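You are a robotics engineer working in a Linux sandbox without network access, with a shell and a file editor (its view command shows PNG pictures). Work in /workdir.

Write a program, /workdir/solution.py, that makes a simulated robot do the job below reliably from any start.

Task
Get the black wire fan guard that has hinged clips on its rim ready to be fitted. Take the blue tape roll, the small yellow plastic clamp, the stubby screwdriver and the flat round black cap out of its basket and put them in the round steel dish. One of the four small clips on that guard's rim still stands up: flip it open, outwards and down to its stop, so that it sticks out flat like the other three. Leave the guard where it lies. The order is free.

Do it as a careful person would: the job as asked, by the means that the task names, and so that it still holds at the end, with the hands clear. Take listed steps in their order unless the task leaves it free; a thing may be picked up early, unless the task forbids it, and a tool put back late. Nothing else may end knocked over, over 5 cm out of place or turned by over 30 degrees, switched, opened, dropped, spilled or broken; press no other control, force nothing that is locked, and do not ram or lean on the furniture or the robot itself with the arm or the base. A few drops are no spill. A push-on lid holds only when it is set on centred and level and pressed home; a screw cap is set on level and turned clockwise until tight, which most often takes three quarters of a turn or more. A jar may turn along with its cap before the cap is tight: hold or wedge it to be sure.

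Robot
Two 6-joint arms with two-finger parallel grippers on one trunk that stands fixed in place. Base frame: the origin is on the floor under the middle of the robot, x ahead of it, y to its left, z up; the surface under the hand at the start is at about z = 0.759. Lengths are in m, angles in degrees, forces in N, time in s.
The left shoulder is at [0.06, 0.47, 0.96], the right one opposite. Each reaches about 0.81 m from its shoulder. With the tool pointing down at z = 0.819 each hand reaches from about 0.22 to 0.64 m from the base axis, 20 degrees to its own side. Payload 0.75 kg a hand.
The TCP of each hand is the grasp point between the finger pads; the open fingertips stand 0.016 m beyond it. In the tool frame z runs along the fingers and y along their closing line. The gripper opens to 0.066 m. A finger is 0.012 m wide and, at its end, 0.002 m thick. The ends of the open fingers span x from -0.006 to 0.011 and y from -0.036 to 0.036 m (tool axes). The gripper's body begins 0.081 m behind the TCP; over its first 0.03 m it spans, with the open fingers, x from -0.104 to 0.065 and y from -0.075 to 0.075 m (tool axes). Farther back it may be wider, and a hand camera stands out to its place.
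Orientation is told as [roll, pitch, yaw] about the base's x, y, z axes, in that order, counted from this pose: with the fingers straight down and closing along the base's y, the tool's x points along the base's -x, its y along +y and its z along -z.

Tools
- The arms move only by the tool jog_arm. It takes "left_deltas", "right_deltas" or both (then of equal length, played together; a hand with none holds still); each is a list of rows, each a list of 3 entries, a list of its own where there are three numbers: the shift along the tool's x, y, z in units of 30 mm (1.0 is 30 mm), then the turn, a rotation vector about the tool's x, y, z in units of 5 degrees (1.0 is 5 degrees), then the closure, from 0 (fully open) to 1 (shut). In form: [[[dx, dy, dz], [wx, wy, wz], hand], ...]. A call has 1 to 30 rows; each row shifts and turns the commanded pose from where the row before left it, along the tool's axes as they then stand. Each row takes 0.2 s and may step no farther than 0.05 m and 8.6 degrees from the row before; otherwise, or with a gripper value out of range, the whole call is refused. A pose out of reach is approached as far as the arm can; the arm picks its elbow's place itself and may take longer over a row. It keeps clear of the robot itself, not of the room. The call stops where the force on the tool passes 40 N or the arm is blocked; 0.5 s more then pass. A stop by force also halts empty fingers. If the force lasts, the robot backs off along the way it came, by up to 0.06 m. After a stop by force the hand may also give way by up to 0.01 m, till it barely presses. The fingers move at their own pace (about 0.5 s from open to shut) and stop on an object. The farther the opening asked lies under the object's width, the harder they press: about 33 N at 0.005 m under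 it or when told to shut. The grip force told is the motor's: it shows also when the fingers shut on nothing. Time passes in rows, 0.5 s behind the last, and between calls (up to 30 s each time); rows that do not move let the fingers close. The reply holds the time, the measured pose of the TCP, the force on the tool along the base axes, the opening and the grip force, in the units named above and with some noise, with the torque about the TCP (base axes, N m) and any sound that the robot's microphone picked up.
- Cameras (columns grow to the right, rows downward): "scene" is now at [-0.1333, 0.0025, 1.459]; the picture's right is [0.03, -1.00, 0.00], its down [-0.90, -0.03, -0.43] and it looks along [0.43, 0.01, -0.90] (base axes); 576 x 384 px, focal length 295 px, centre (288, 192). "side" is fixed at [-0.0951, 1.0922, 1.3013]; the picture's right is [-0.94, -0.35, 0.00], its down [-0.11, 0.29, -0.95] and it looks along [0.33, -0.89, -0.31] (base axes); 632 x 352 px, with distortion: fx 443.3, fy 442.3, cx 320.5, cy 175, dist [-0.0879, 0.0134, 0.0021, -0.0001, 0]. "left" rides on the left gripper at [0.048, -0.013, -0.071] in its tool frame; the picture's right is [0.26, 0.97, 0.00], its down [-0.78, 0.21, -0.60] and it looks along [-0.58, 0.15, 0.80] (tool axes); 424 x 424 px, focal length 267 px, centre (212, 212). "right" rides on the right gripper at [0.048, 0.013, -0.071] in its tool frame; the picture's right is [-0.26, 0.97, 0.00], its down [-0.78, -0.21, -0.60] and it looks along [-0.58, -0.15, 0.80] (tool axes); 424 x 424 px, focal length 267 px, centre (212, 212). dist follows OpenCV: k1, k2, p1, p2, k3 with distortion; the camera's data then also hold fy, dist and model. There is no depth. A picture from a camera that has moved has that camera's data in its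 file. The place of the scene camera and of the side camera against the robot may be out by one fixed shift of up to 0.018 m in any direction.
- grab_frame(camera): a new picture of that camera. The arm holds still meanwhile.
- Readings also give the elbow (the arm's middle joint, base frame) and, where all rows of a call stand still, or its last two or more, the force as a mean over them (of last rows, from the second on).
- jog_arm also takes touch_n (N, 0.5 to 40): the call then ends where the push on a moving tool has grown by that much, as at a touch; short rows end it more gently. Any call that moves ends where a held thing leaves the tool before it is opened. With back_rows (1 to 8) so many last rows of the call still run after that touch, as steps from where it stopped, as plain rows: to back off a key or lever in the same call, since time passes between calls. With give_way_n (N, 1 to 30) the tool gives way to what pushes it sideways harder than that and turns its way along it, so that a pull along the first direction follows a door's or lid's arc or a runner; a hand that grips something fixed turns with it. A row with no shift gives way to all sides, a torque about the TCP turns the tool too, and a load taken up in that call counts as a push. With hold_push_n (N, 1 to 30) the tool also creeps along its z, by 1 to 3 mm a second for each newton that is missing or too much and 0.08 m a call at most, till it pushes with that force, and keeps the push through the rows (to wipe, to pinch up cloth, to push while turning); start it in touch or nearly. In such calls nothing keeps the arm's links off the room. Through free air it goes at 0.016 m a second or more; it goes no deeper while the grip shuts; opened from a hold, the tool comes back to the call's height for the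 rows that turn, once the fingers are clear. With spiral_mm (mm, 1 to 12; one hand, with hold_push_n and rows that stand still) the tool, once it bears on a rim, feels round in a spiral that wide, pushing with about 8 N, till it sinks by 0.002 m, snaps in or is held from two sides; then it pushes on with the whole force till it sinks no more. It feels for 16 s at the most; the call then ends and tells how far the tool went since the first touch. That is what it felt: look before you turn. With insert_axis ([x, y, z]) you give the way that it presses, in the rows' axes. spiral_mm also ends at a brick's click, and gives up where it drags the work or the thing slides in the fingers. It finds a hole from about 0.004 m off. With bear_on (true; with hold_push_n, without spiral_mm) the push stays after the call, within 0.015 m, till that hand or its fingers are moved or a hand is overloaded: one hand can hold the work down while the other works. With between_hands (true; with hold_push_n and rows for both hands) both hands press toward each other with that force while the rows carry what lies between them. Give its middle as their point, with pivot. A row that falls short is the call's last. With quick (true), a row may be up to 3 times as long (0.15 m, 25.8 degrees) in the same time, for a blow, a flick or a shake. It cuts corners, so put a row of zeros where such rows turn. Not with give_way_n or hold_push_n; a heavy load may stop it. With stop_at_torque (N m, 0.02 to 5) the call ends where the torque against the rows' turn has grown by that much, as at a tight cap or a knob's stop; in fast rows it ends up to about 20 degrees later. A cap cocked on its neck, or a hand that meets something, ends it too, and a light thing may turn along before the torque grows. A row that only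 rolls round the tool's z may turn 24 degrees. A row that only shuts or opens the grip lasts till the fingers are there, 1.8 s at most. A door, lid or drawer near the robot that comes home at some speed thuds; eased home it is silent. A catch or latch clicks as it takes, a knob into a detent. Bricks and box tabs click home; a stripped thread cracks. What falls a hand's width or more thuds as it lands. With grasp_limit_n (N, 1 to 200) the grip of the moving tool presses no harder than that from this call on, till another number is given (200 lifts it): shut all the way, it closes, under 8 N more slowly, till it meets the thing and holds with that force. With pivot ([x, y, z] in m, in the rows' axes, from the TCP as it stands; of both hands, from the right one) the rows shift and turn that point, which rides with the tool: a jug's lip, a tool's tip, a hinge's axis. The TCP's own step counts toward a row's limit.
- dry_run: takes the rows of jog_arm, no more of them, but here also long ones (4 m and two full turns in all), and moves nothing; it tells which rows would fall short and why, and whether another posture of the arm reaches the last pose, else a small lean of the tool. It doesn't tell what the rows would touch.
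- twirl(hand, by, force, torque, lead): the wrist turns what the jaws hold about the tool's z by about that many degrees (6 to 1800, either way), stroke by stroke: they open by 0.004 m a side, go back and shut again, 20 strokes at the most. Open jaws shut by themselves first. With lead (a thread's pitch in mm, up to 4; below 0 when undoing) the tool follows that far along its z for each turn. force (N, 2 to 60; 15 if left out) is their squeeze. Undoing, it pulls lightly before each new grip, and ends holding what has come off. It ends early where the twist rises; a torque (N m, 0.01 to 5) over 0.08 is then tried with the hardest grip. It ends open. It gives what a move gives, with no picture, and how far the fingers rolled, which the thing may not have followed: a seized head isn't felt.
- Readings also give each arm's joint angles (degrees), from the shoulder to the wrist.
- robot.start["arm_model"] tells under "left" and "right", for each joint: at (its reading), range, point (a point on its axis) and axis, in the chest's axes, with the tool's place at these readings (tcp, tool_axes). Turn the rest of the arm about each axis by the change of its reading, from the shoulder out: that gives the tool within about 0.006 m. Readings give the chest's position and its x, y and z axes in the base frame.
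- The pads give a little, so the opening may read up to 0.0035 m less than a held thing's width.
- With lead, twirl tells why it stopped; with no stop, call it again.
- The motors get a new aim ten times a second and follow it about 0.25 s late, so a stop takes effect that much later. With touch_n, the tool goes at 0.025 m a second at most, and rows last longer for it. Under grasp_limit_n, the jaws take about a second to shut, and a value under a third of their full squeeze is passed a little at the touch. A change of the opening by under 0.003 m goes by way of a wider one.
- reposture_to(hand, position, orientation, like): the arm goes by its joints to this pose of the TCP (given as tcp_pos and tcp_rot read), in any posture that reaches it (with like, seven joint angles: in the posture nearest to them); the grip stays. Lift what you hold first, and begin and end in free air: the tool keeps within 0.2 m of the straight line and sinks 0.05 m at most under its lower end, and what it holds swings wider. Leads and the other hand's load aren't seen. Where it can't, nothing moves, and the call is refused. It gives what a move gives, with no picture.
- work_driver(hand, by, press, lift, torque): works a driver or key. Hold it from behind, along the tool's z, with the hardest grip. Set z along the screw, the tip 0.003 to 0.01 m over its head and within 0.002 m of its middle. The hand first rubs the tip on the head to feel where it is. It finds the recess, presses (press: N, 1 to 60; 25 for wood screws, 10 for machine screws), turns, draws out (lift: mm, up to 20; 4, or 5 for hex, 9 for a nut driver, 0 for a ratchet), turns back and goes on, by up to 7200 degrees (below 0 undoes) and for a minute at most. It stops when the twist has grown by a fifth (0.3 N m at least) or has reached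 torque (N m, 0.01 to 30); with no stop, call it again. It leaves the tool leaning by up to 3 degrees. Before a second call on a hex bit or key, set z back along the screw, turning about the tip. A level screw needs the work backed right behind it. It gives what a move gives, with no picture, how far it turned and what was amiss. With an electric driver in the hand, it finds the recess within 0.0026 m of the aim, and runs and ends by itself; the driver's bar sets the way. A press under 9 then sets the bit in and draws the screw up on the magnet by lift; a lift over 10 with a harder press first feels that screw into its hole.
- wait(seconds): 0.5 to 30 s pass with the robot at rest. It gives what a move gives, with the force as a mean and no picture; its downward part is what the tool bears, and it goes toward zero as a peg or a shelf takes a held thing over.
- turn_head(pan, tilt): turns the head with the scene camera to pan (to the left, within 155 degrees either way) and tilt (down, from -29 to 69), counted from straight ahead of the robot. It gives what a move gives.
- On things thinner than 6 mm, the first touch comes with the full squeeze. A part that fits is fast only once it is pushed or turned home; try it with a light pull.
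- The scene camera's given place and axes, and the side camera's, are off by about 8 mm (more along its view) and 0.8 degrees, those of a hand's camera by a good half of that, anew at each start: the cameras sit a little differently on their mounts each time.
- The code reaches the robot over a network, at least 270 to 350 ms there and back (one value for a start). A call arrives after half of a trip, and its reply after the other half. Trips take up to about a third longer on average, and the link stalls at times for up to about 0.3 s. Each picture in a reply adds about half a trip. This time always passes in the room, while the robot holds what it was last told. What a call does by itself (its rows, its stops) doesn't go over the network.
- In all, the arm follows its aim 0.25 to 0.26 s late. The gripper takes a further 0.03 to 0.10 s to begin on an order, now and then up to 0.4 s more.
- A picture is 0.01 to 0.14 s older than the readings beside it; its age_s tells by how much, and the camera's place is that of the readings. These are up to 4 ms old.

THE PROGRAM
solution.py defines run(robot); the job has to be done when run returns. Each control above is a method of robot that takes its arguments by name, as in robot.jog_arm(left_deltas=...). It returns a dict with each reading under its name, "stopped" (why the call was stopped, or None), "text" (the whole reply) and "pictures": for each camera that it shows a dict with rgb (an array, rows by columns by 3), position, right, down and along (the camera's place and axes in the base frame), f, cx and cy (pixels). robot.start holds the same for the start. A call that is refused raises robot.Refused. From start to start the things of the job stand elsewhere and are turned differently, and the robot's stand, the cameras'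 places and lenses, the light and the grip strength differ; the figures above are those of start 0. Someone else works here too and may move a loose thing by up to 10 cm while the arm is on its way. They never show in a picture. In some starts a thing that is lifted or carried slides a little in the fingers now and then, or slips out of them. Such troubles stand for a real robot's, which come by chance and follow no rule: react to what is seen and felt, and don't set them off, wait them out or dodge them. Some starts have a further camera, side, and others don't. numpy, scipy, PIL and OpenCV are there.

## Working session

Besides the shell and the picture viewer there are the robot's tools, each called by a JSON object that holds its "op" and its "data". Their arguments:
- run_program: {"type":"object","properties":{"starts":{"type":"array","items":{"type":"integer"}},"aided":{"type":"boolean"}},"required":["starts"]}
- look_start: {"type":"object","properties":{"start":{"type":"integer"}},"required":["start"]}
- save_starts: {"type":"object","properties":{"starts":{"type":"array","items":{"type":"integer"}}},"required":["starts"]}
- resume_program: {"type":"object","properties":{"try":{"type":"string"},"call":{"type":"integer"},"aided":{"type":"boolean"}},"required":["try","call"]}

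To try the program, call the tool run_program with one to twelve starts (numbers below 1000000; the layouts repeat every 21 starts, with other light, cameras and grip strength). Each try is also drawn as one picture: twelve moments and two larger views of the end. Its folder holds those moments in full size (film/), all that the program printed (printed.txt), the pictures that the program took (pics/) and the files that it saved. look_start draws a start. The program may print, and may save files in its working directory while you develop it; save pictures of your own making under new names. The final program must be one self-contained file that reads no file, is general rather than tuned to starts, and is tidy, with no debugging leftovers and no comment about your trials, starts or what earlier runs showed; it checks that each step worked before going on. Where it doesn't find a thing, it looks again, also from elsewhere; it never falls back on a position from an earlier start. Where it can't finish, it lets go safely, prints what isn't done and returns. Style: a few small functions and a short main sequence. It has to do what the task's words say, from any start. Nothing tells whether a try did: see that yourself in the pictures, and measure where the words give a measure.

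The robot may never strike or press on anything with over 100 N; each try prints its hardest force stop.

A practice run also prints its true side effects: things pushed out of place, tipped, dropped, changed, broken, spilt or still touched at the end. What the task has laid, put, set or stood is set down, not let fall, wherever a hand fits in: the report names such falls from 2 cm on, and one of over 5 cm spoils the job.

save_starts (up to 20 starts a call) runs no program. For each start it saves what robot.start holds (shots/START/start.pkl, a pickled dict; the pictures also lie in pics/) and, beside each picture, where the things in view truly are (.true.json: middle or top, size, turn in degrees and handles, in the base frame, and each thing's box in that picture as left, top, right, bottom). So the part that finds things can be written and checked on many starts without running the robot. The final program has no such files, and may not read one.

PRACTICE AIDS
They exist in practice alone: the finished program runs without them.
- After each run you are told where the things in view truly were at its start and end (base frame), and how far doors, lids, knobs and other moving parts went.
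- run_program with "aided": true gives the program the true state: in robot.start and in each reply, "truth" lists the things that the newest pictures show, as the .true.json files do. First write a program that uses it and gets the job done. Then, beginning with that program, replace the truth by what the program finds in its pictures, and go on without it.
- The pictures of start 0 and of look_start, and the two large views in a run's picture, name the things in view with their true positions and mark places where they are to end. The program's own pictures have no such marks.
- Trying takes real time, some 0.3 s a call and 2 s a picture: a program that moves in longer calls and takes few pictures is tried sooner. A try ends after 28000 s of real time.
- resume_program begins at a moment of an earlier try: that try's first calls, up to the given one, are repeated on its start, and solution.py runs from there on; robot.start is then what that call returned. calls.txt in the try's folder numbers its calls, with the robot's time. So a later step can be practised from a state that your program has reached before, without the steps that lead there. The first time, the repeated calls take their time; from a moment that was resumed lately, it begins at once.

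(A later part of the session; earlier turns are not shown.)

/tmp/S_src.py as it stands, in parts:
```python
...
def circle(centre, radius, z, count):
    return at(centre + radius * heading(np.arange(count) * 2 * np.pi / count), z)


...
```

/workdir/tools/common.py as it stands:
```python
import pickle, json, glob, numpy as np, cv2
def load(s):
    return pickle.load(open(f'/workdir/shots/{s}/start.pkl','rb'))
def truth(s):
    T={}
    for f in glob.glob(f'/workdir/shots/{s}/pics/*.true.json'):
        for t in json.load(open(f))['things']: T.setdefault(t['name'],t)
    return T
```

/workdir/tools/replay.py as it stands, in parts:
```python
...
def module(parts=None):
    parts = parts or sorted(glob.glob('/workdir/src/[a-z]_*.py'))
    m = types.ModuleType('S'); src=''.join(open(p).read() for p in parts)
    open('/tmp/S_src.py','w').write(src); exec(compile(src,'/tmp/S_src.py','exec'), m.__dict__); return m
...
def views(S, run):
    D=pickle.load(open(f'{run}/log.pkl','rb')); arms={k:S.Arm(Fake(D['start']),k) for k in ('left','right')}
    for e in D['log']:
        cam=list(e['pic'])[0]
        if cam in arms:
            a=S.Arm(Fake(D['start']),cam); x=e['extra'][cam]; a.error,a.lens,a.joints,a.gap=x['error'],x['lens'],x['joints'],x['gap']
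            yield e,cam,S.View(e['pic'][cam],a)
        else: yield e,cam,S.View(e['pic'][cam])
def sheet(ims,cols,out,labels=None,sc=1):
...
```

View /tmp/a.png

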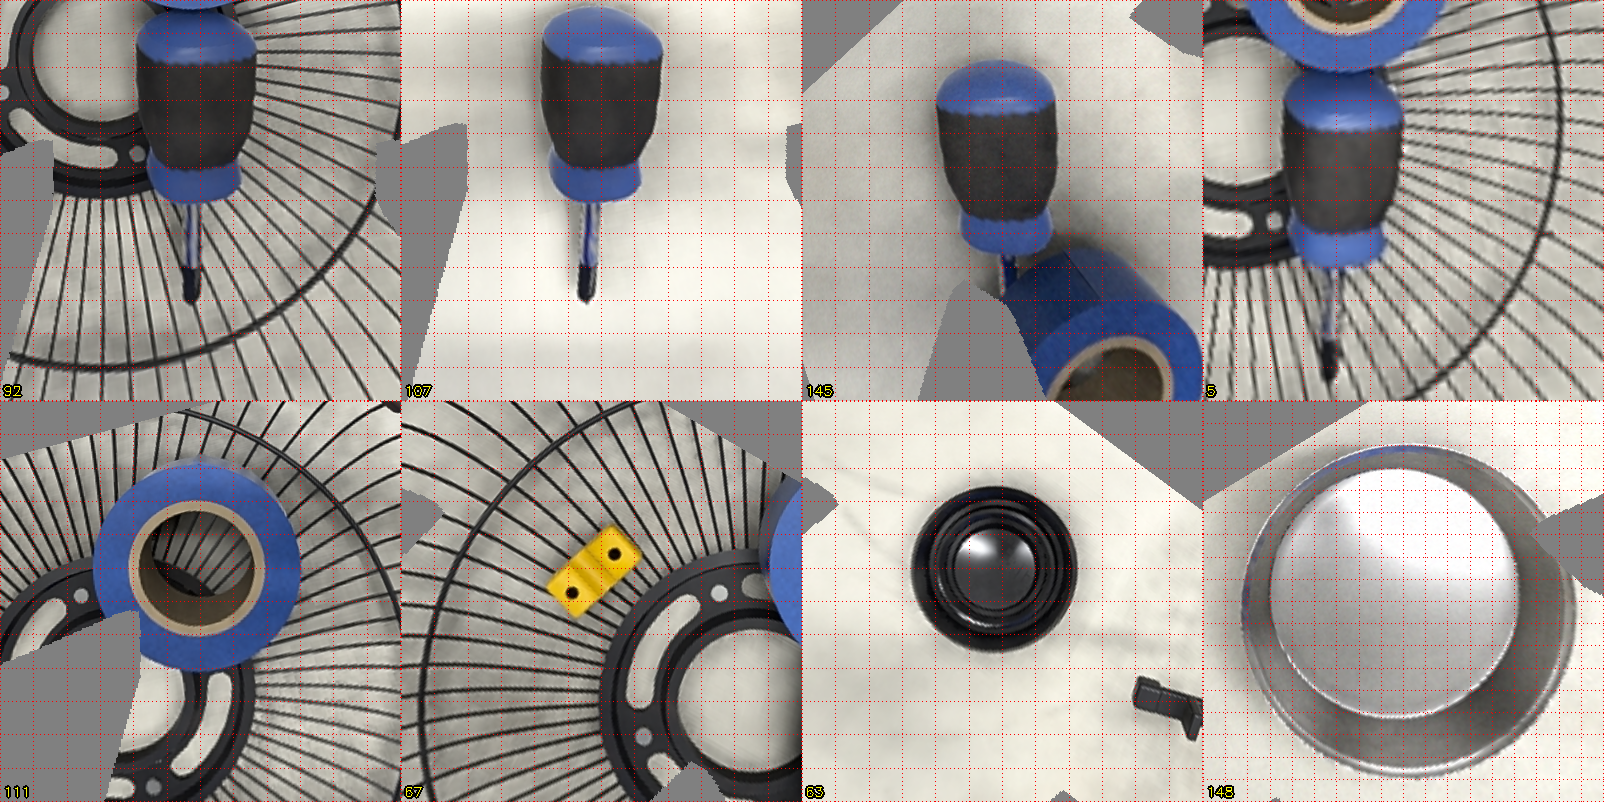

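```bash
cd /workdir; mkdir -p old; cp src/*.py old/; 
cat > src/a_head.py <<'E'
"""Empty the fan guard's basket into the steel dish and flip its standing clip open.

The head camera gives a map of the bench. The readings of a hand are some degrees off, so each arm
calibrates itself: its camera against its own fingertips, and its wrist against the rings of the guard.
A thing that no single arm can take all the way is set down on the bench for the other arm.

A pose is (x, y, z, yaw, lean) of the fingertips' middle; a spot is (x, y, yaw) of a thing.
"""
import cv2
import numpy as np
from scipy import ndimage
from scipy.optimize import least_squares
from scipy.spatial.transform import Rotation

TABLE = 0.759
UP = np.array([0.0, 0.0, 1.0])
RISE = np.array([0.0, 0.0, 1.0, 0.0, 0.0])

# The arm and its gripper, in tool axes.
JOINTS = [0, 1, 3, 4, 5, 6]
LAG = np.radians([[0.2, 1.6, 0.4, -0.1, 0.15, 0.25], [-0.1, -0.55, -0.35, -0.3, -0.2, 0.0]])  # going down, up
REACH, WRIST = 0.575, 0.2155
OPEN = 0.066
TIP = np.array([0.0027, 0.0, 0.0155])
FINGER = [(0.0, -0.005, 0.005, 0.002), (0.02, -0.0085, 0.0093, 0.0095), (0.04, -0.012, 0.014, 0.018),
          (0.05, -0.014, 0.021, 0.022), (0.07, -0.017, 0.024, 0.028)]  # way up, from x, to x, thickness
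CAMERA = np.array([[x, y, -0.078] for x in (0.03, 0.066) for y in (-0.03, 0.0, 0.03)])
BODY = np.array([[x, y, -0.0965] for x in np.linspace(-0.107, 0.062, 5) for y in np.linspace(-0.075, 0.075, 5)
                 if abs(x + 0.0225) > 0.08 or abs(y) > 0.07])

# The guard: rings of (radius, height, width, whether a wire or an edge), and (radius, height) profiles.
RIM_R, RIM_Z = 0.130, TABLE + 0.043
RINGS = [(RIM_R, RIM_Z, 0.0045, True), (0.1001, TABLE + 0.0094, 0.0025, True), (0.0233, TABLE + 0.002, 0.003, False)]
BASKET = np.transpose([(0.047, TABLE + 0.004), (0.1, TABLE + 0.009), (0.12, TABLE + 0.018), (RIM_R, RIM_Z)])
CLIP_UP = np.linspace((RIM_R + 0.005, RIM_Z + 0.012), (RIM_R + 0.007, RIM_Z + 0.026), 6)
CLIP_FLAT = np.linspace((RIM_R + 0.012, RIM_Z - 0.005), (RIM_R + 0.026, RIM_Z - 0.007), 6)

DISH_R, DISH_Z, DISH_FLOOR_R = 0.074, TABLE + 0.042, 0.068


class Trouble(Exception):
    """A step did not work."""


# ---------------------------------------------------------------- geometry

def turn(axis, angle):
    return cv2.Rodrigues(np.asarray(axis, float) * angle)[0]


def turn_between(first, second):
    """The rotation vector, in base axes, that takes the first orientation to the second."""
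    return Rotation.from_matrix(second @ first.T).as_rotvec()


def heading(angle):
    return np.stack([np.cos(angle), np.sin(angle)], -1)


def bearing(vector):
    return np.arctan2(vector[..., 1], vector[..., 0])


def wrap(angle):
    return (angle + np.pi) % (2 * np.pi) - np.pi


def apart(first, second):
    return np.hypot(first[..., 0] - second[..., 0], first[..., 1] - second[..., 1])


def at(place, *more):
    """The place's x and y followed by further coordinates."""
    return np.stack(np.broadcast_arrays(place[..., 0], place[..., 1], *more), -1)


def angles(count):
    return np.arange(count) * 2 * np.pi / count


def grid(half, cell):
    line = np.arange(-round(half / cell), round(half / cell) + 1) * cell
    return np.stack(np.meshgrid(line, line, indexing="ij"), -1)


def attitude(yaw, lean):
    """Tool axes with the fingers down, leaning toward the yaw; they close level and across it."""
    ahead, cos, sin = at(heading(yaw), 0.0), np.cos(lean)[..., None], np.sin(lean)[..., None]
    return np.stack([-cos * ahead - sin * UP, np.cross(UP, ahead), sin * ahead - cos * UP], -1)


def carried(poses, points):
    """Where points of the tool are at these poses."""
    return poses[..., None, :3] + points @ attitude(poses[..., 3], poses[..., 4]).swapaxes(-1, -2)


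def finger_shape(side, gap):
    """Corners of a finger's cross sections."""
    return np.array([[[x, side * (gap / 2 + y), -up] for x in (back, front) for y in (0, thick)]
                     for up, back, front, thick in FINGER])


E
cat > src/b_arm.py <<'E'
# ---------------------------------------------------------------- arms

class Arm:
    """An arm that is steered by its joints' angles, making up for their offsets and their friction."""

    def __init__(self, robot, side):
        model = robot.start["arm_model"][side]
        chest = np.array(robot.start["chest position"])
        self.robot, self.side, sign = robot, side, 1 if side == "left" else -1
        self.zero = np.radians(model["at"])[JOINTS]
        self.range = np.radians(model["range"])[JOINTS]
        self.points = np.array(model["point"])[JOINTS] + chest
        self.axes = np.array([model["axis"][j] / np.linalg.norm(model["axis"][j]) for j in JOINTS])
        self.tool = Rotation.from_matrix(np.transpose(model["tool_axes"])).as_matrix()
        self.tip = np.array(model["tcp"]) + chest + self.tool @ TIP
        self.shoulder = self.points[1]
        self.home = at(self.shoulder + [0.22, 0.05 * sign, 0], TABLE + 0.22, 0.0, 0.0)
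        self.lens = np.array([0.0481, -0.0125 * sign, -0.0712]) - TIP
        self.lens_axes = Rotation.from_matrix(np.transpose([[0.256 * sign, 0.9667, 0.0],
                                                            [-0.7757, 0.2054 * sign, -0.5968],
                                                            [-0.5769, 0.1527 * sign, 0.8024]])).as_matrix()
        self.error = np.zeros(5)  # offsets of two wrist joints, and the shift into the map
        self.calibrated = False
        self.way = np.zeros(6, int)  # 1 where the joint last went up
        self.opening = OPEN
        self.read(robot.start)
        self.command = self.joints

    def forward(self, joints, error=np.zeros(5)):
        """Place, axes and Jacobian of the fingertips at these readings."""
        axes, shift, lines = np.eye(3), error[2:], []
        for axis, point, angle in zip(self.axes, self.points, joints - self.zero + np.r_[0, 0, 0, error[:2], 0]):
            lines.append((axes @ axis, axes @ point + shift))
            joint = turn(axis, angle)
            shift, axes = shift + axes @ (point - joint @ point), axes @ joint
        tip = axes @ self.tip + shift
        spins, points = np.array(lines).transpose(1, 0, 2)
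        return tip, axes @ self.tool, np.vstack([np.cross(spins, tip - points).T, spins.T])

    def inverse(self, place, axes, joints, error=np.zeros(5)):
        """The joint angles for a place and axes of the fingertips, and how far they miss."""
        for _ in range(60):
            tip, tool, jacobian = self.forward(joints, error)
            miss = np.r_[place - tip, turn_between(tool, axes)]
            if np.abs(miss).max() < 2e-5:
                break
            step = np.linalg.solve(jacobian.T @ jacobian + 1e-4 * np.eye(6), jacobian.T @ miss)
            joints = np.clip(joints + np.clip(step, -0.3, 0.3), *self.range.T)
        return joints, np.abs(miss).max()

    def read(self, reply):
        axes = Rotation.from_euler("xyz", reply[self.side + "_tcp_rot"], degrees=True).as_matrix() * [-1, 1, -1]
        rough = np.radians(reply[self.side + "_joint angles"])[JOINTS]
        self.joints = self.inverse(reply[self.side + "_tcp_pos"] + axes @ TIP, axes, rough)[0]
        self.gap = reply[self.side + "_finger_gap"]

    def unwound(self, pose):
        """The pose with its yaw within half a turn of the arm's own direction."""
        ahead = bearing(pose[:3] - self.shoulder)
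        return np.r_[pose[:3], ahead + wrap(pose[3] - ahead), pose[4]]

    def pose(self):
        tip, axes, _ = self.forward(self.joints, self.error)
        return self.unwound(np.r_[tip, bearing(-axes[:, 0]), np.arcsin(-axes[2, 0])])

    def strain(self, poses):
        """A cost that rises steeply toward the ends of the reach and of the wrist's roll."""
        raised = at(poses, np.maximum(poses[..., 2], RIM_Z + 0.035), poses[..., 3], poses[..., 4])
        wrist = carried(raised, np.array([[0.0, 0.0, -WRIST]]))[..., 0, :] - self.shoulder - self.error[2:]
        roll = np.abs(wrap(poses[..., 3] - bearing(wrist)))
        return (np.exp((np.linalg.norm(wrist, axis=-1) - REACH) / 0.005) + np.exp((roll - 2.3) / 0.1)
                + 0.15 * roll + 8 * poses[..., 4] ** 2)

    def play(self, commands, rest):
        """Run through these commanded joint angles, then stand still for some rows."""
        closure = float(np.clip(1 - self.opening / OPEN, 0, 1))
        poses = [self.forward(joints)[:2] for joints in [self.command] + commands]
        rows = []
        for (place, axes), (goal, goal_axes) in zip(poses, poses[1:]):
            shift = axes.T @ (goal - goal_axes @ TIP - place + axes @ TIP)
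            spin = np.degrees(axes.T @ turn_between(axes, goal_axes))
            parts = int(max(np.linalg.norm(shift) / 0.049, np.linalg.norm(spin) / 8.5)) + 1
            for part in range(parts):
                step = Rotation.from_rotvec(-spin * part / parts, degrees=True).apply(shift / parts)
                rows.append([(step / 0.03).tolist(), (spin / parts / 5).tolist(), closure])
        rows += [[[0, 0, 0], [0, 0, 0], closure]] * rest
        for first in range(0, len(rows), 30):
            reply = self.robot.jog_arm(**{self.side + "_deltas": rows[first:first + 30]})
            self.read(reply)
            if reply["stopped"]:
                self.command = self.joints - LAG.mean(0)
                raise Trouble(f"the {self.side} arm stopped: {reply['stopped']}")
        self.command = commands[-1] if commands else self.command

    def move(self, path, step=0.03, free=True):
        """Go along straight lines through the poses; what a free move misses is made up for in the next."""
        joints, way, commands, pose = self.joints, self.way, [], self.pose()
        for goal in map(self.unwound, path):
            count = int(max(np.linalg.norm((goal - pose)[:3]) / step, np.linalg.norm((goal - pose)[3:]) / 0.125)) + 1
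            for pose in np.linspace(pose, goal, count + 1)[1:]:
                after, miss = self.inverse(pose[:3], attitude(*pose[3:]), joints, self.error)
                if miss > 0.002:
                    raise Trouble(f"a pose is out of the {self.side} arm's reach")
                way = np.where(np.abs(after - joints) > 3e-4, after > joints, way).astype(int)
                joints = after
                commands.append(joints - LAG[way, range(6)])
        self.way = way
        self.play(commands, 1)
        if free:
            self.command = self.command + 0.8 * (self.joints - joints)

    def lower(self, pose, beyond):
        """Go down in steps till something is touched, at most so far beyond the pose; tells the height left."""
        self.move([pose + 0.036 * RISE], step=0.012)
        for height in (0.022, 0.01, 0.0, -0.006, -0.012):
            if height >= -beyond:
                self.move([pose + height * RISE], step=0.006, free=False)
                left = self.pose()[2] - pose[2]
                if left - height > 0.0035:
                    self.move([pose + left * RISE], free=False)
                    break
        return left

    def lift(self, z):
        pose = self.pose()
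        self.move([pose + max(z - pose[2], 0) * RISE], step=0.015)

    def grip(self, opening):
        self.opening = min(opening, OPEN)
        self.play([], 2)

    def holds(self):
        return self.opening == 0 and self.gap > 0.003

    def look(self):
        return View(self.robot.grab_frame(camera=self.side)["pictures"][self.side], self)


E
cat > src/c_view.py <<'E'
# ---------------------------------------------------------------- pictures

class View:
    """A picture and its camera's pose; that of a hand's camera follows the arm's calibration."""

    def __init__(self, picture, arm=None):
        self.rgb = picture["rgb"].astype(np.float32)
        self.grey = self.rgb.mean(2)
        paleness = self.rgb.min(2)
        self.white = self.rgb[paleness >= np.percentile(paleness, 85)].mean(0)
        self.focal, self.middle = picture["f"], np.array([picture["cx"], picture["cy"]]) - 0.5
        self.place = np.array(picture["position"])
        self.axes = np.transpose([picture["right"], picture["down"], picture["along"]])
        if arm:
            self.arm, self.joints = arm, arm.joints
            self.aim(arm.error)
            for side in (1, -1):
                sections = finger_shape(side, arm.gap)
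                for pair in zip(sections, sections[1:]):
                    self.hide(self.tip + np.vstack(pair) @ self.tool.T)

    def aim(self, error):
        self.tip, self.tool, _ = self.arm.forward(self.joints, error)
        self.place, self.axes = self.tip + self.tool @ self.arm.lens, self.tool @ self.arm.lens_axes

    def hide(self, points):
        """Blank what lies behind the hull of these points."""
        hull = cv2.convexHull(self.project(points).round().astype(np.int32))
        mask = cv2.fillConvexPoly(np.zeros(self.rgb.shape[:2], np.uint8), hull, 1)
        self.rgb[cv2.dilate(mask, np.ones((7, 7), np.uint8)) > 0] = np.nan

    def project(self, points):
        local = (points - self.place) @ self.axes
        return self.middle + self.focal * local[..., :2] / np.maximum(local[..., 2:], 0.005)

    def sample(self, pixels):
        """The colours at these pixels as shares of white, not a number where nothing is seen."""
        flat = pixels.reshape(len(pixels), -1, 2).astype(np.float32)
        colours = cv2.remap(self.rgb, flat, None, cv2.INTER_LINEAR, borderValue=(np.nan,) * 3)
        return colours.reshape(pixels.shape[:-1] + (3,)) / self.white

    def plan(self, centre, z, half, cell):
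        """The level plane at this height as seen from above: the cells' places and colours."""
        places = centre[:2] + grid(half, cell)
        return places, self.sample(self.project(at(places, z)))


def shade(colours):
    return np.log(colours.mean(-1) + 0.05)


def ramp(value, low, high):
    return np.clip((value - low) / (high - low), 0, 1)


def correlate(feature, pattern):
    return cv2.filter2D(np.nan_to_num(feature).astype(np.float32), -1, pattern.astype(np.float32),
                        borderType=cv2.BORDER_CONSTANT)


def peak(places, score, allowed):
    """The best allowed place and its score."""
    score = np.where(allowed, score, -1)
    return places[np.unravel_index(score.argmax(), score.shape)], float(score.max())


def band(offsets, radius, width):
    return np.exp(-((np.linalg.norm(offsets, axis=-1) - radius) / width) ** 2)


def calibrate_lens(arm, views):
    """Find where the camera sits from the outline of the open fingertips."""
    image = np.sqrt(cv2.GaussianBlur(np.mean([view.grey for view in views], 0), (0, 0), 1.0))
    outline = np.array([[0.0093, 0.0423, -0.02], [0.0048, 0.0345, 0], [0.0048, 0.033, 0],
                        [-0.0048, 0.033, 0], [-0.0085, 0.033, -0.02]])
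    share = np.linspace(0.1, 0.9, 8)[:, None, None]
    for half, cell in ((0.015, 0.0012), (0.0016, 0.0004), (0.0004, 0.0002)):
        line = grid(half, cell)[:, 0, 0]
        trials = arm.lens + np.stack(np.meshgrid(line, line, line), -1).reshape(-1, 3)
        contrast = 0
        for side in (1, -1):
            local = (outline[:, None] * [1, side, 1] - trials) @ arm.lens_axes
            pixels = views[0].middle + views[0].focal * local[..., :2] / local[..., 2:]
            for first in (0, 2, 3):
                edge = pixels[first + 1] - pixels[first]
                outward = edge[:, ::-1] * [-side, side] / np.linalg.norm(edge, axis=1, keepdims=True)
                for way in (1, -1):
                    spots = pixels[first] + share * edge + 1.5 * way * outward
                    contrast += way * ndimage.map_coordinates(image, spots.T[::-1], order=1).sum(1)
        arm.lens = trials[np.argmax(contrast)]


def trace_ring(view, centre, ring, reach):
    """Look across a circle for its image: its points, the pixels where they are seen, and the normals there."""
    radius, z, width, is_wire = ring
    count = int(40 + 900 * radius)
    points = at(centre + radius * heading(angles(count)), z)
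    pixels = view.project(points)
    along = np.roll(pixels, -1, 0) - np.roll(pixels, 1, 0)
    along /= np.linalg.norm(along, axis=1, keepdims=True) + 1e-9
    normal = along[:, ::-1] * [-1, 1]
    scale = view.focal / np.maximum((points - view.place) @ view.axes[:, 2], 0.03)
    offsets = np.arange(-int(6 * reach / width) - 8, int(6 * reach / width) + 9) * width / 6
    sideways = np.linspace(-0.002, 0.002, 7)[:, None] * along[:, None, None]
    spots = offsets[:, None, None] * normal[:, None, None] + sideways
    profile = view.sample(pixels[:, None, None] + scale[:, None, None, None] * spots).mean(2)
    profile = shade(profile) if is_wire else 3 * np.sqrt(profile.mean(-1))

    def mean(*steps):
        return np.mean([np.roll(profile, -step, 1) for step in steps], 0)[:, 7:-7]

    if is_wire:
        response = np.minimum(mean(-7, -6, -5), mean(5, 6, 7)) - mean(-2, -1, 0, 1, 2)
    else:
        response = mean(-1, -2, -3) - mean(1, 2, 3)
    offsets, best = offsets[7:-7], np.nan_to_num(response).argmax(1)
    height = response[np.arange(count), best]
    near = np.abs(np.arange(len(offsets)) - best[:, None]) <= 4
    weights = np.where(near, np.maximum(response - 0.6 * height[:, None], 0), 0)
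    found = (height > 0.1) & np.isfinite(weights).all(1) & (best > 0) & (best < len(offsets) - 1)
    offset = (weights[found] * offsets).sum(1) / weights[found].sum(1)
    return points[found], pixels[found] + (offset * scale[found])[:, None] * normal[found], normal[found]


def fit_rings(view, centre, before, doubt):
    """The arm's error that lays the guard's rings on their image, and how many points agree."""
    error = before
    for reach, rings in ((0.012, RINGS[:1]), (0.006, RINGS[:1]), (0.006, RINGS), (0.003, RINGS), (0.002, RINGS)):
        view.aim(error)
        traces = [trace_ring(view, centre, ring, reach) for ring in rings]
        points, pixels, normals = (np.concatenate(part) for part in zip(*traces))
        slack = max(0.6, 200 * reach)

        def misses(trial):
            view.aim(trial)
            miss = ((view.project(points) - pixels) * normals).sum(1) / slack
            return np.r_[np.sign(miss) * np.sqrt(np.log1p(miss ** 2)), (trial - before) / doubt]

        error = least_squares(misses, error, x_scale=[0.005, 0.005, 0.001, 0.001, 0.001], max_nfev=20).x
    return error, int((np.abs(misses(error)[:len(points)]) < 1).sum())


def spot_guard(view, near, half):
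    """The guard's rim is a thin dark circle."""
    places, colours = view.plan(near, RIM_Z, half + 0.15, 0.002)
    level = shade(colours)
    wire = cv2.morphologyEx(np.nan_to_num(level, nan=-3.0), cv2.MORPH_BLACKHAT, np.ones((7, 7), np.uint8))
    rim, outer, inner = (band(grid(0.15, 0.002), RIM_R + more, 0.003) for more in (0, 0.012, -0.012))
    score = correlate(np.minimum(wire, 1.2) * np.isfinite(level), (rim - (outer + inner) / 2) / rim.sum())
    return peak(places, score, apart(places, near) < half)


def spot_dish(view, near, half, cell):
    """The dish's rim is a circle of edges that face its centre; the score is per length of rim in sight."""
    places, colours = view.plan(near, DISH_Z, half + 0.085, cell)
    down, across = np.gradient(cv2.GaussianBlur(shade(colours), (5, 5), 0.8))
    edges = np.nan_to_num(down + 1j * across) ** 2
    edges /= np.abs(edges) + 0.03 ** 2
    offsets = grid(0.085, cell)
    rim = band(offsets, DISH_R, 0.001 + cell)
    spokes = rim * np.exp(2j * bearing(offsets))
    seen = np.maximum(correlate(np.isfinite(down + across), rim), 0.3 * rim.sum())
    score = (correlate(edges.real, spokes.real) + correlate(edges.imag, spokes.imag)) / seen
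    return peak(places, score, apart(places, near) < half)


def clip_marks(view, centre, profile):
    """For each degree round the guard, how much darker a clip's outline is than the same beside it."""
    points = at(centre + profile[:, :1] * heading(angles(360))[:, None], profile[:, 1])
    level = ndimage.uniform_filter(view.sample(view.project(points)).mean(-1).clip(0, 1), 1)
    beside = np.minimum(np.roll(level, 7, 0), np.roll(level, -7, 0))
    marks = ((beside - level) / (beside + level + 0.05)).mean(1)
    return (np.roll(marks, 1) + marks + np.roll(marks, -1)) / 3


E
cat > src/d_things.py <<'E'
# ---------------------------------------------------------------- the things

def drum(radius, *heights):
    return np.vstack([at(radius * heading(angles(24)), z) for z in heights])


def barrel(*sections):
    """Points on the screwdriver, which lies along x, from sections of (x, radius)."""
    return np.vstack([np.roll(drum(radius, x), 1, 1) for x, radius in sections]) + 0.0165 * UP


def colour_maps(colours, cell):
    """How blue, yellow and dark each cell is; thin wires don't count as dark."""
    red, green, blue = np.moveaxis(np.nan_to_num(colours, nan=0.45), -1, 0)
    warm, bright = np.minimum(red, green), np.max([red, green, blue], 0)
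    solid = ndimage.grey_closing(bright, 2 * round(0.0016 / cell) + 1)
    return {"blue": ramp((blue - red) / (blue + red + 0.15), 0.1, 0.24),
            "yellow": ramp((warm - blue) / (warm + blue + 0.15), 0.15, 0.35), "dark": ramp(solid, 0.55, 0.33)}


class Thing:
    """A thing to move: its outline as discs of (x, radius), its coloured convex parts and where to hold it."""

    def __init__(self, name, height, width, discs, parts, beside=0.0):
        self.name, self.height, self.width, self.parts, self.beside = name, height, width, parts, beside
        self.along, self.radii = np.transpose(discs)
        self.is_round, self.is_thin = len(discs) == 1, height < 0.01
        self.spot, self.failures = None, 0

    def discs(self, spots):
        return spots[..., None, :2] + self.along[:, None] * heading(spots[..., 2:])

    def patterns(self, eye, yaw, cell):
        """The look on the plane of its top from an eye at this offset, as weights for each colour."""
        size = round((np.max(np.abs(self.along) + self.radii) + 0.025) / cell)
        labels = np.zeros((2 * size + 1,) * 2, np.uint8)
        parts = [(label, points @ turn(UP, yaw).T - self.height * UP) for label, (_, points) in enumerate(self.parts)]
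        for label, points in sorted(parts, key=lambda part: part[1].mean(0) @ eye):
            flat = eye[:2] + (points - eye)[:, :2] * eye[2] / (eye - points)[:, 2:]
            corners = (16 * (flat[:, ::-1] / cell + size)).round().astype(np.int32)
            cv2.fillConvexPoly(labels, cv2.convexHull(corners), label + 1, shift=4)
        colours = np.array([""] + [colour for colour, _ in self.parts])[labels]
        near = (ndimage.distance_transform_edt(labels == 0) * cell < 0.006) & (colours != "any")
        own = {colour: colours == colour for colour, _ in self.parts if colour not in ("any", "pale")}
        return {colour: (cells / max(cells.sum(), 1) - (near & ~cells) / (near & ~cells).sum()) / len(own)
                for colour, cells in own.items()}

    def match(self, view, near, half, yaws, cell, bench):
        z = bench.floor(near) + self.height
        places, colours = view.plan(near, z, half + np.max(np.abs(self.along) + self.radii) + 0.015, cell)
        maps, allowed = colour_maps(colours, cell), (apart(places, near) < half) & (bench.open_space(places) > 0)
        trials = []
        for yaw in near[2] + (np.zeros(1) if self.is_round else yaws):
            patterns = self.patterns(view.place - at(near, z), yaw, cell)
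            place, score = peak(places, sum(correlate(maps[key], patterns[key]) for key in patterns), allowed)
            trials.append((at(place, yaw), score))
        return max(trials, key=lambda trial: trial[1])

    def seek(self, view, near, half, bench):
        """Its spot in a view, within half of a spot near by, or None."""
        spot, score = self.match(view, near, half, angles(24), 0.002, bench)
        if score > 0.3:
            spot, score = self.match(view, spot, 0.01, np.linspace(-0.2, 0.2, 9), 0.0008, bench)
        self.score = score
        return spot if score > 0.5 else None


def make_things():
    """The things in the order in which they go into the dish."""
    box = np.array([[x, y, z] for x in (-0.0135, 0.0135) for y in (-0.007, 0.007) for z in (0, 0.005)])
    return [Thing("stubby screwdriver", 0.033, 0.035,
                  [(-0.007, 0.018), (0.006, 0.017), (0.024, 0.014), (0.045, 0.004), (0.056, 0.004), (0.067, 0.004)],
                  [("blue", barrel((-0.024, 0.005), (-0.019, 0.0145), (-0.012, 0.0175))),
                   ("dark", barrel((-0.012, 0.0175), (0.008, 0.017), (0.023, 0.012))),
                   ("blue", barrel((0.023, 0.012), (0.033, 0.0135))), ("any", barrel((0.033, 0.003), (0.071, 0.003)))]),
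            Thing("black cap", 0.008, 0.049, [(0.0, 0.025)], [("dark", drum(0.025, 0, 0.008)), ("any", drum(0.013, 0.008))]),
            Thing("tape roll", 0.019, 0.014, [(0.0, 0.031)], [("blue", drum(0.031, 0, 0.019)), ("pale", drum(0.019, 0.019))],
                  beside=0.0237),
            Thing("yellow clamp", 0.007, 0.014, [(-0.007, 0.009), (0.007, 0.009)], [("yellow", box)])]


E
cat > /tmp/v.py <<'E'
import sys; sys.path.insert(0,'tools')
from replay import *
from common import *
S=module()
ims=[];lab=[]
for s in range(40):
    st=load(s); T=truth(s); v=S.View(st['pictures']['scene'])
    g0=np.array(T['rear fan guard']['centre'][:2]); d0=np.array(T['steel parts dish']['centre'][:2])
    best=[S.spot_guard(v,np.array([0.36,y]),0.25) for y in (-0.3,0,0.3)]; g,gs=max(best,key=lambda b:b[1])
    best=[S.spot_dish(v,np.array([0.36,y]),0.25,0.002) for y in (-0.3,0,0.3)]; d,ds=max(best,key=lambda b:b[1])
    print(s,((g-g0)*1e3).round(),round(gs,2),((d-d0-g+g0)*1e3).round(),round(ds,2),[round(b[1],2) for b in best], st['left_tcp_pos'],st['right_tcp_pos'])
    if s<12:
        p,c=v.plan((g0+d0)/2,S.TABLE,0.5,0.0025); ims.append(c[::-1,::-1]*220); lab.append(s)
sheet(ims,4,'/tmp/a.png',lab)
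E
OMP_NUM_THREADS=1 python3 /tmp/v.py
```

```text
0 [ 12. -18.] 0.66 [-6.  1.] 0.62 [0.62, 0.62, 0.31] [0.3627, 0.3708, 1.1127] [0.3507, -0.0511, 1.0221]
1 [14.  8.] 0.52 [-8. -3.] 0.61 [0.61, 0.61, 0.36] [0.4413, 0.3025, 1.0241] [0.3498, -0.0545, 1.0147]
2 [ 2. 10.] 0.59 [3. 2.] 0.54 [0.54, 0.54, 0.34] [0.3527, 0.2245, 1.0238] [0.344, -0.0833, 1.0229]
3 [16. 12.] 0.5 [-17.   1.] 0.58 [0.58, 0.58, 0.39] [0.3542, 0.2223, 1.0605] [0.3488, -0.0588, 0.9854]
4 [20. 18.] 0.39 [-10. -11.] 0.58 [0.58, 0.58, 0.36] [0.3688, 0.4169, 1.0286] [0.2875, -0.039, 1.0462]
5 [-8.  6.] 0.61 [-5. -5.] 0.61 [0.61, 0.61, 0.31] [0.3457, 0.2351, 1.0178] [0.2893, -0.0241, 1.0497]
6 [10. -8.] 0.56 [-5. -3.] 0.58 [0.58, 0.31, 0.39] [0.3537, 0.0091, 0.9849] [0.2907, -0.3013, 1.1002]
7 [12.  2.] 0.37 [-7. -3.] 0.64 [0.64, 0.64, 0.34] [0.3017, 0.1859, 1.085] [0.3438, -0.0847, 1.0413]
8 [4. 6.] 0.31 [-8. -5.] 0.65 [0.65, 0.65, 0.34] [0.3133, 0.1658, 1.1031] [0.3349, -0.1158, 1.0508]
9 [-6.  0.] 0.57 [-31.  -5.] 0.49 [0.49, 0.49, 0.33] [0.4223, 0.3502, 1.0556] [0.2849, -0.0542, 1.0508]
10 [16.  0.] 0.72 [-5. -2.] 0.57 [0.57, 0.57, 0.33] [0.3337, 0.2531, 1.1158] [0.2865, -0.0429, 1.0463]
11 [14.  6.] 0.44 [-36. -13.] 0.48 [0.48, 0.48, 0.32] [0.3569, 0.2676, 1.0624] [0.3427, -0.0895, 1.0445]
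12 [ 0. 22.] 0.39 [-6. -7.] 0.54 [0.19, 0.54, 0.34] [0.3891, 0.3395, 1.0343] [0.3491, -0.0561, 0.986]
13 [14. -8.] 0.56 [-11.   0.] 0.67 [0.67, 0.67, 0.32] [0.3166, 0.2739, 1.0923] [0.2888, -0.0259, 1.064]
14 [ -8. -12.] 0.49 [-8.  2.] 0.52 [0.52, 0.52, 0.34] [0.3404, 0.2438, 1.0804] [0.2877, -0.0341, 1.0617]
15 [34. 12.] 0.26 [ -9. -10.] 0.57 [0.57, 0.57, 0.33] [0.2982, 0.1921, 1.1015] [0.3514, -0.0394, 0.9851]
16 [ -6. -16.] 0.31 [1. 5.] 0.66 [0.66, 0.66, 0.35] [0.3518, 0.2267, 1.0826] [0.3506, -0.0464, 0.9857]
17 [-12.   0.] 0.28 [-17.   1.] 0.65 [0.65, 0.65, 0.36] [0.3848, 0.3658, 1.0311] [0.352, -0.0382, 1.007]
18 [  0. -20.] 0.44 [-6.  0.] 0.68 [0.68, 0.68, 0.34] [0.3575, 0.2176, 1.0444] [0.2739, -0.095, 1.0697]
19 [8. 4.] 0.47 [ 3. -6.] 0.62 [0.62, 0.62, 0.33] [0.3801, 0.2402, 1.0468] [0.2808, -0.0717, 1.0501]
20 [ 2. 12.] 0.26 [-8. -4.] 0.64 [0.46, 0.64, 0.37] [0.4277, 0.3297, 1.0392] [0.2885, -0.0268, 1.0526]
21 [ 8. 44.] 0.24 [-10. -13.] 0.7 [0.7, 0.7, 0.36] [0.326, 0.3295, 1.0766] [0.3531, -0.0271, 0.9855]
22 [14. -2.] 0.42 [-12.   5.] 0.63 [0.63, 0.63, 0.35] [0.4283, 0.337, 1.0446] [0.342, -0.0922, 1.0463]
23 [-4.  2.] 0.31 [-29.   8.] 0.52 [0.52, 0.52, 0.36] [0.3477, 0.2324, 1.0261] [0.3444, -0.0811, 0.9856]
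24 [-2. -4.] 0.64 [ 1. -3.] 0.57 [0.57, 0.57, 0.32] [0.4151, 0.2887, 1.011] [0.3362, -0.1113, 0.9868]
25 [ 10. -18.] 0.73 [-2. -1.] 0.6 [0.6, 0.6, 0.34] [0.4193, 0.3445, 1.0456] [0.2895, 0.0076, 0.9848]
26 [ 4. -8.] 0.39 [-3. -7.] 0.49 [0.49, 0.49, 0.28] [0.2947, 0.1968, 1.1094] [0.3528, -0.0275, 0.9849]
27 [-4. -4.] 0.45 [-7.  1.] 0.58 [0.58, 0.34, 0.4] [0.3536, 0.0087, 0.9848] [0.3353, -0.4576, 1.0157]
28 [ -8. -10.] 0.73 [-3.  1.] 0.56 [0.56, 0.56, 0.31] [0.361, 0.3199, 1.0828] [0.3514, -0.0403, 0.9855]
29 [-12. -14.] 0.57 [-4.  1.] 0.66 [0.66, 0.66, 0.32] [0.3208, 0.1507, 1.0427] [0.3376, -0.1065, 1.0472]
30 [4. 0.] 0.64 [-11.  -1.] 0.53 [0.53, 0.53, 0.34] [0.4358, 0.3465, 1.0514] [0.3519, -0.0339, 0.9851]
31 [-12.  -6.] 0.56 [  5. -12.] 0.53 [0.53, 0.53, 0.33] [0.3397, 0.2861, 1.1087] [0.3498, -0.0522, 0.9853]
32 [ 6. -8.] 0.54 [-8.  3.] 0.59 [0.59, 0.59, 0.37] [0.3545, 0.2745, 1.0323] [0.3435, -0.085, 1.0324]
33 [ 0. -4.] 0.67 [-4.  1.] 0.45 [0.26, 0.45, 0.33] [0.3399, 0.3049, 1.0747] [0.3536, -0.0123, 0.9854]
34 [  0. -26.] 0.68 [-3.  0.] 0.5 [0.5, 0.5, 0.29] [0.4197, 0.3966, 1.0443] [0.3511, -0.0408, 0.9855]
35 [16.  4.] 0.58 [-30.   4.] 0.52 [0.52, 0.52, 0.35] [0.3497, 0.2296, 1.0779] [0.2856, -0.0469, 1.0622]
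36 [ -8. -12.] 0.36 [-7.  8.] 0.56 [0.56, 0.56, 0.32] [0.4324, 0.3354, 1.017] [0.3421, -0.09, 1.021]
37 [-8.  8.] 0.56 [-1. -3.] 0.64 [0.64, 0.64, 0.34] [0.3815, 0.2359, 1.009] [0.3461, -0.0725, 0.986]
38 [2. 4.] 0.31 [-5. -1.] 0.69 [0.69, 0.69, 0.37] [0.3637, 0.3185, 1.0275] [0.2888, -0.0259, 1.059]
39 [-8. -8.] 0.51 [-4.  0.] 0.63 [0.63, 0.63, 0.35] [0.3654, 0.2045, 1.027] [0.3413, -0.0949, 1.0379]
```

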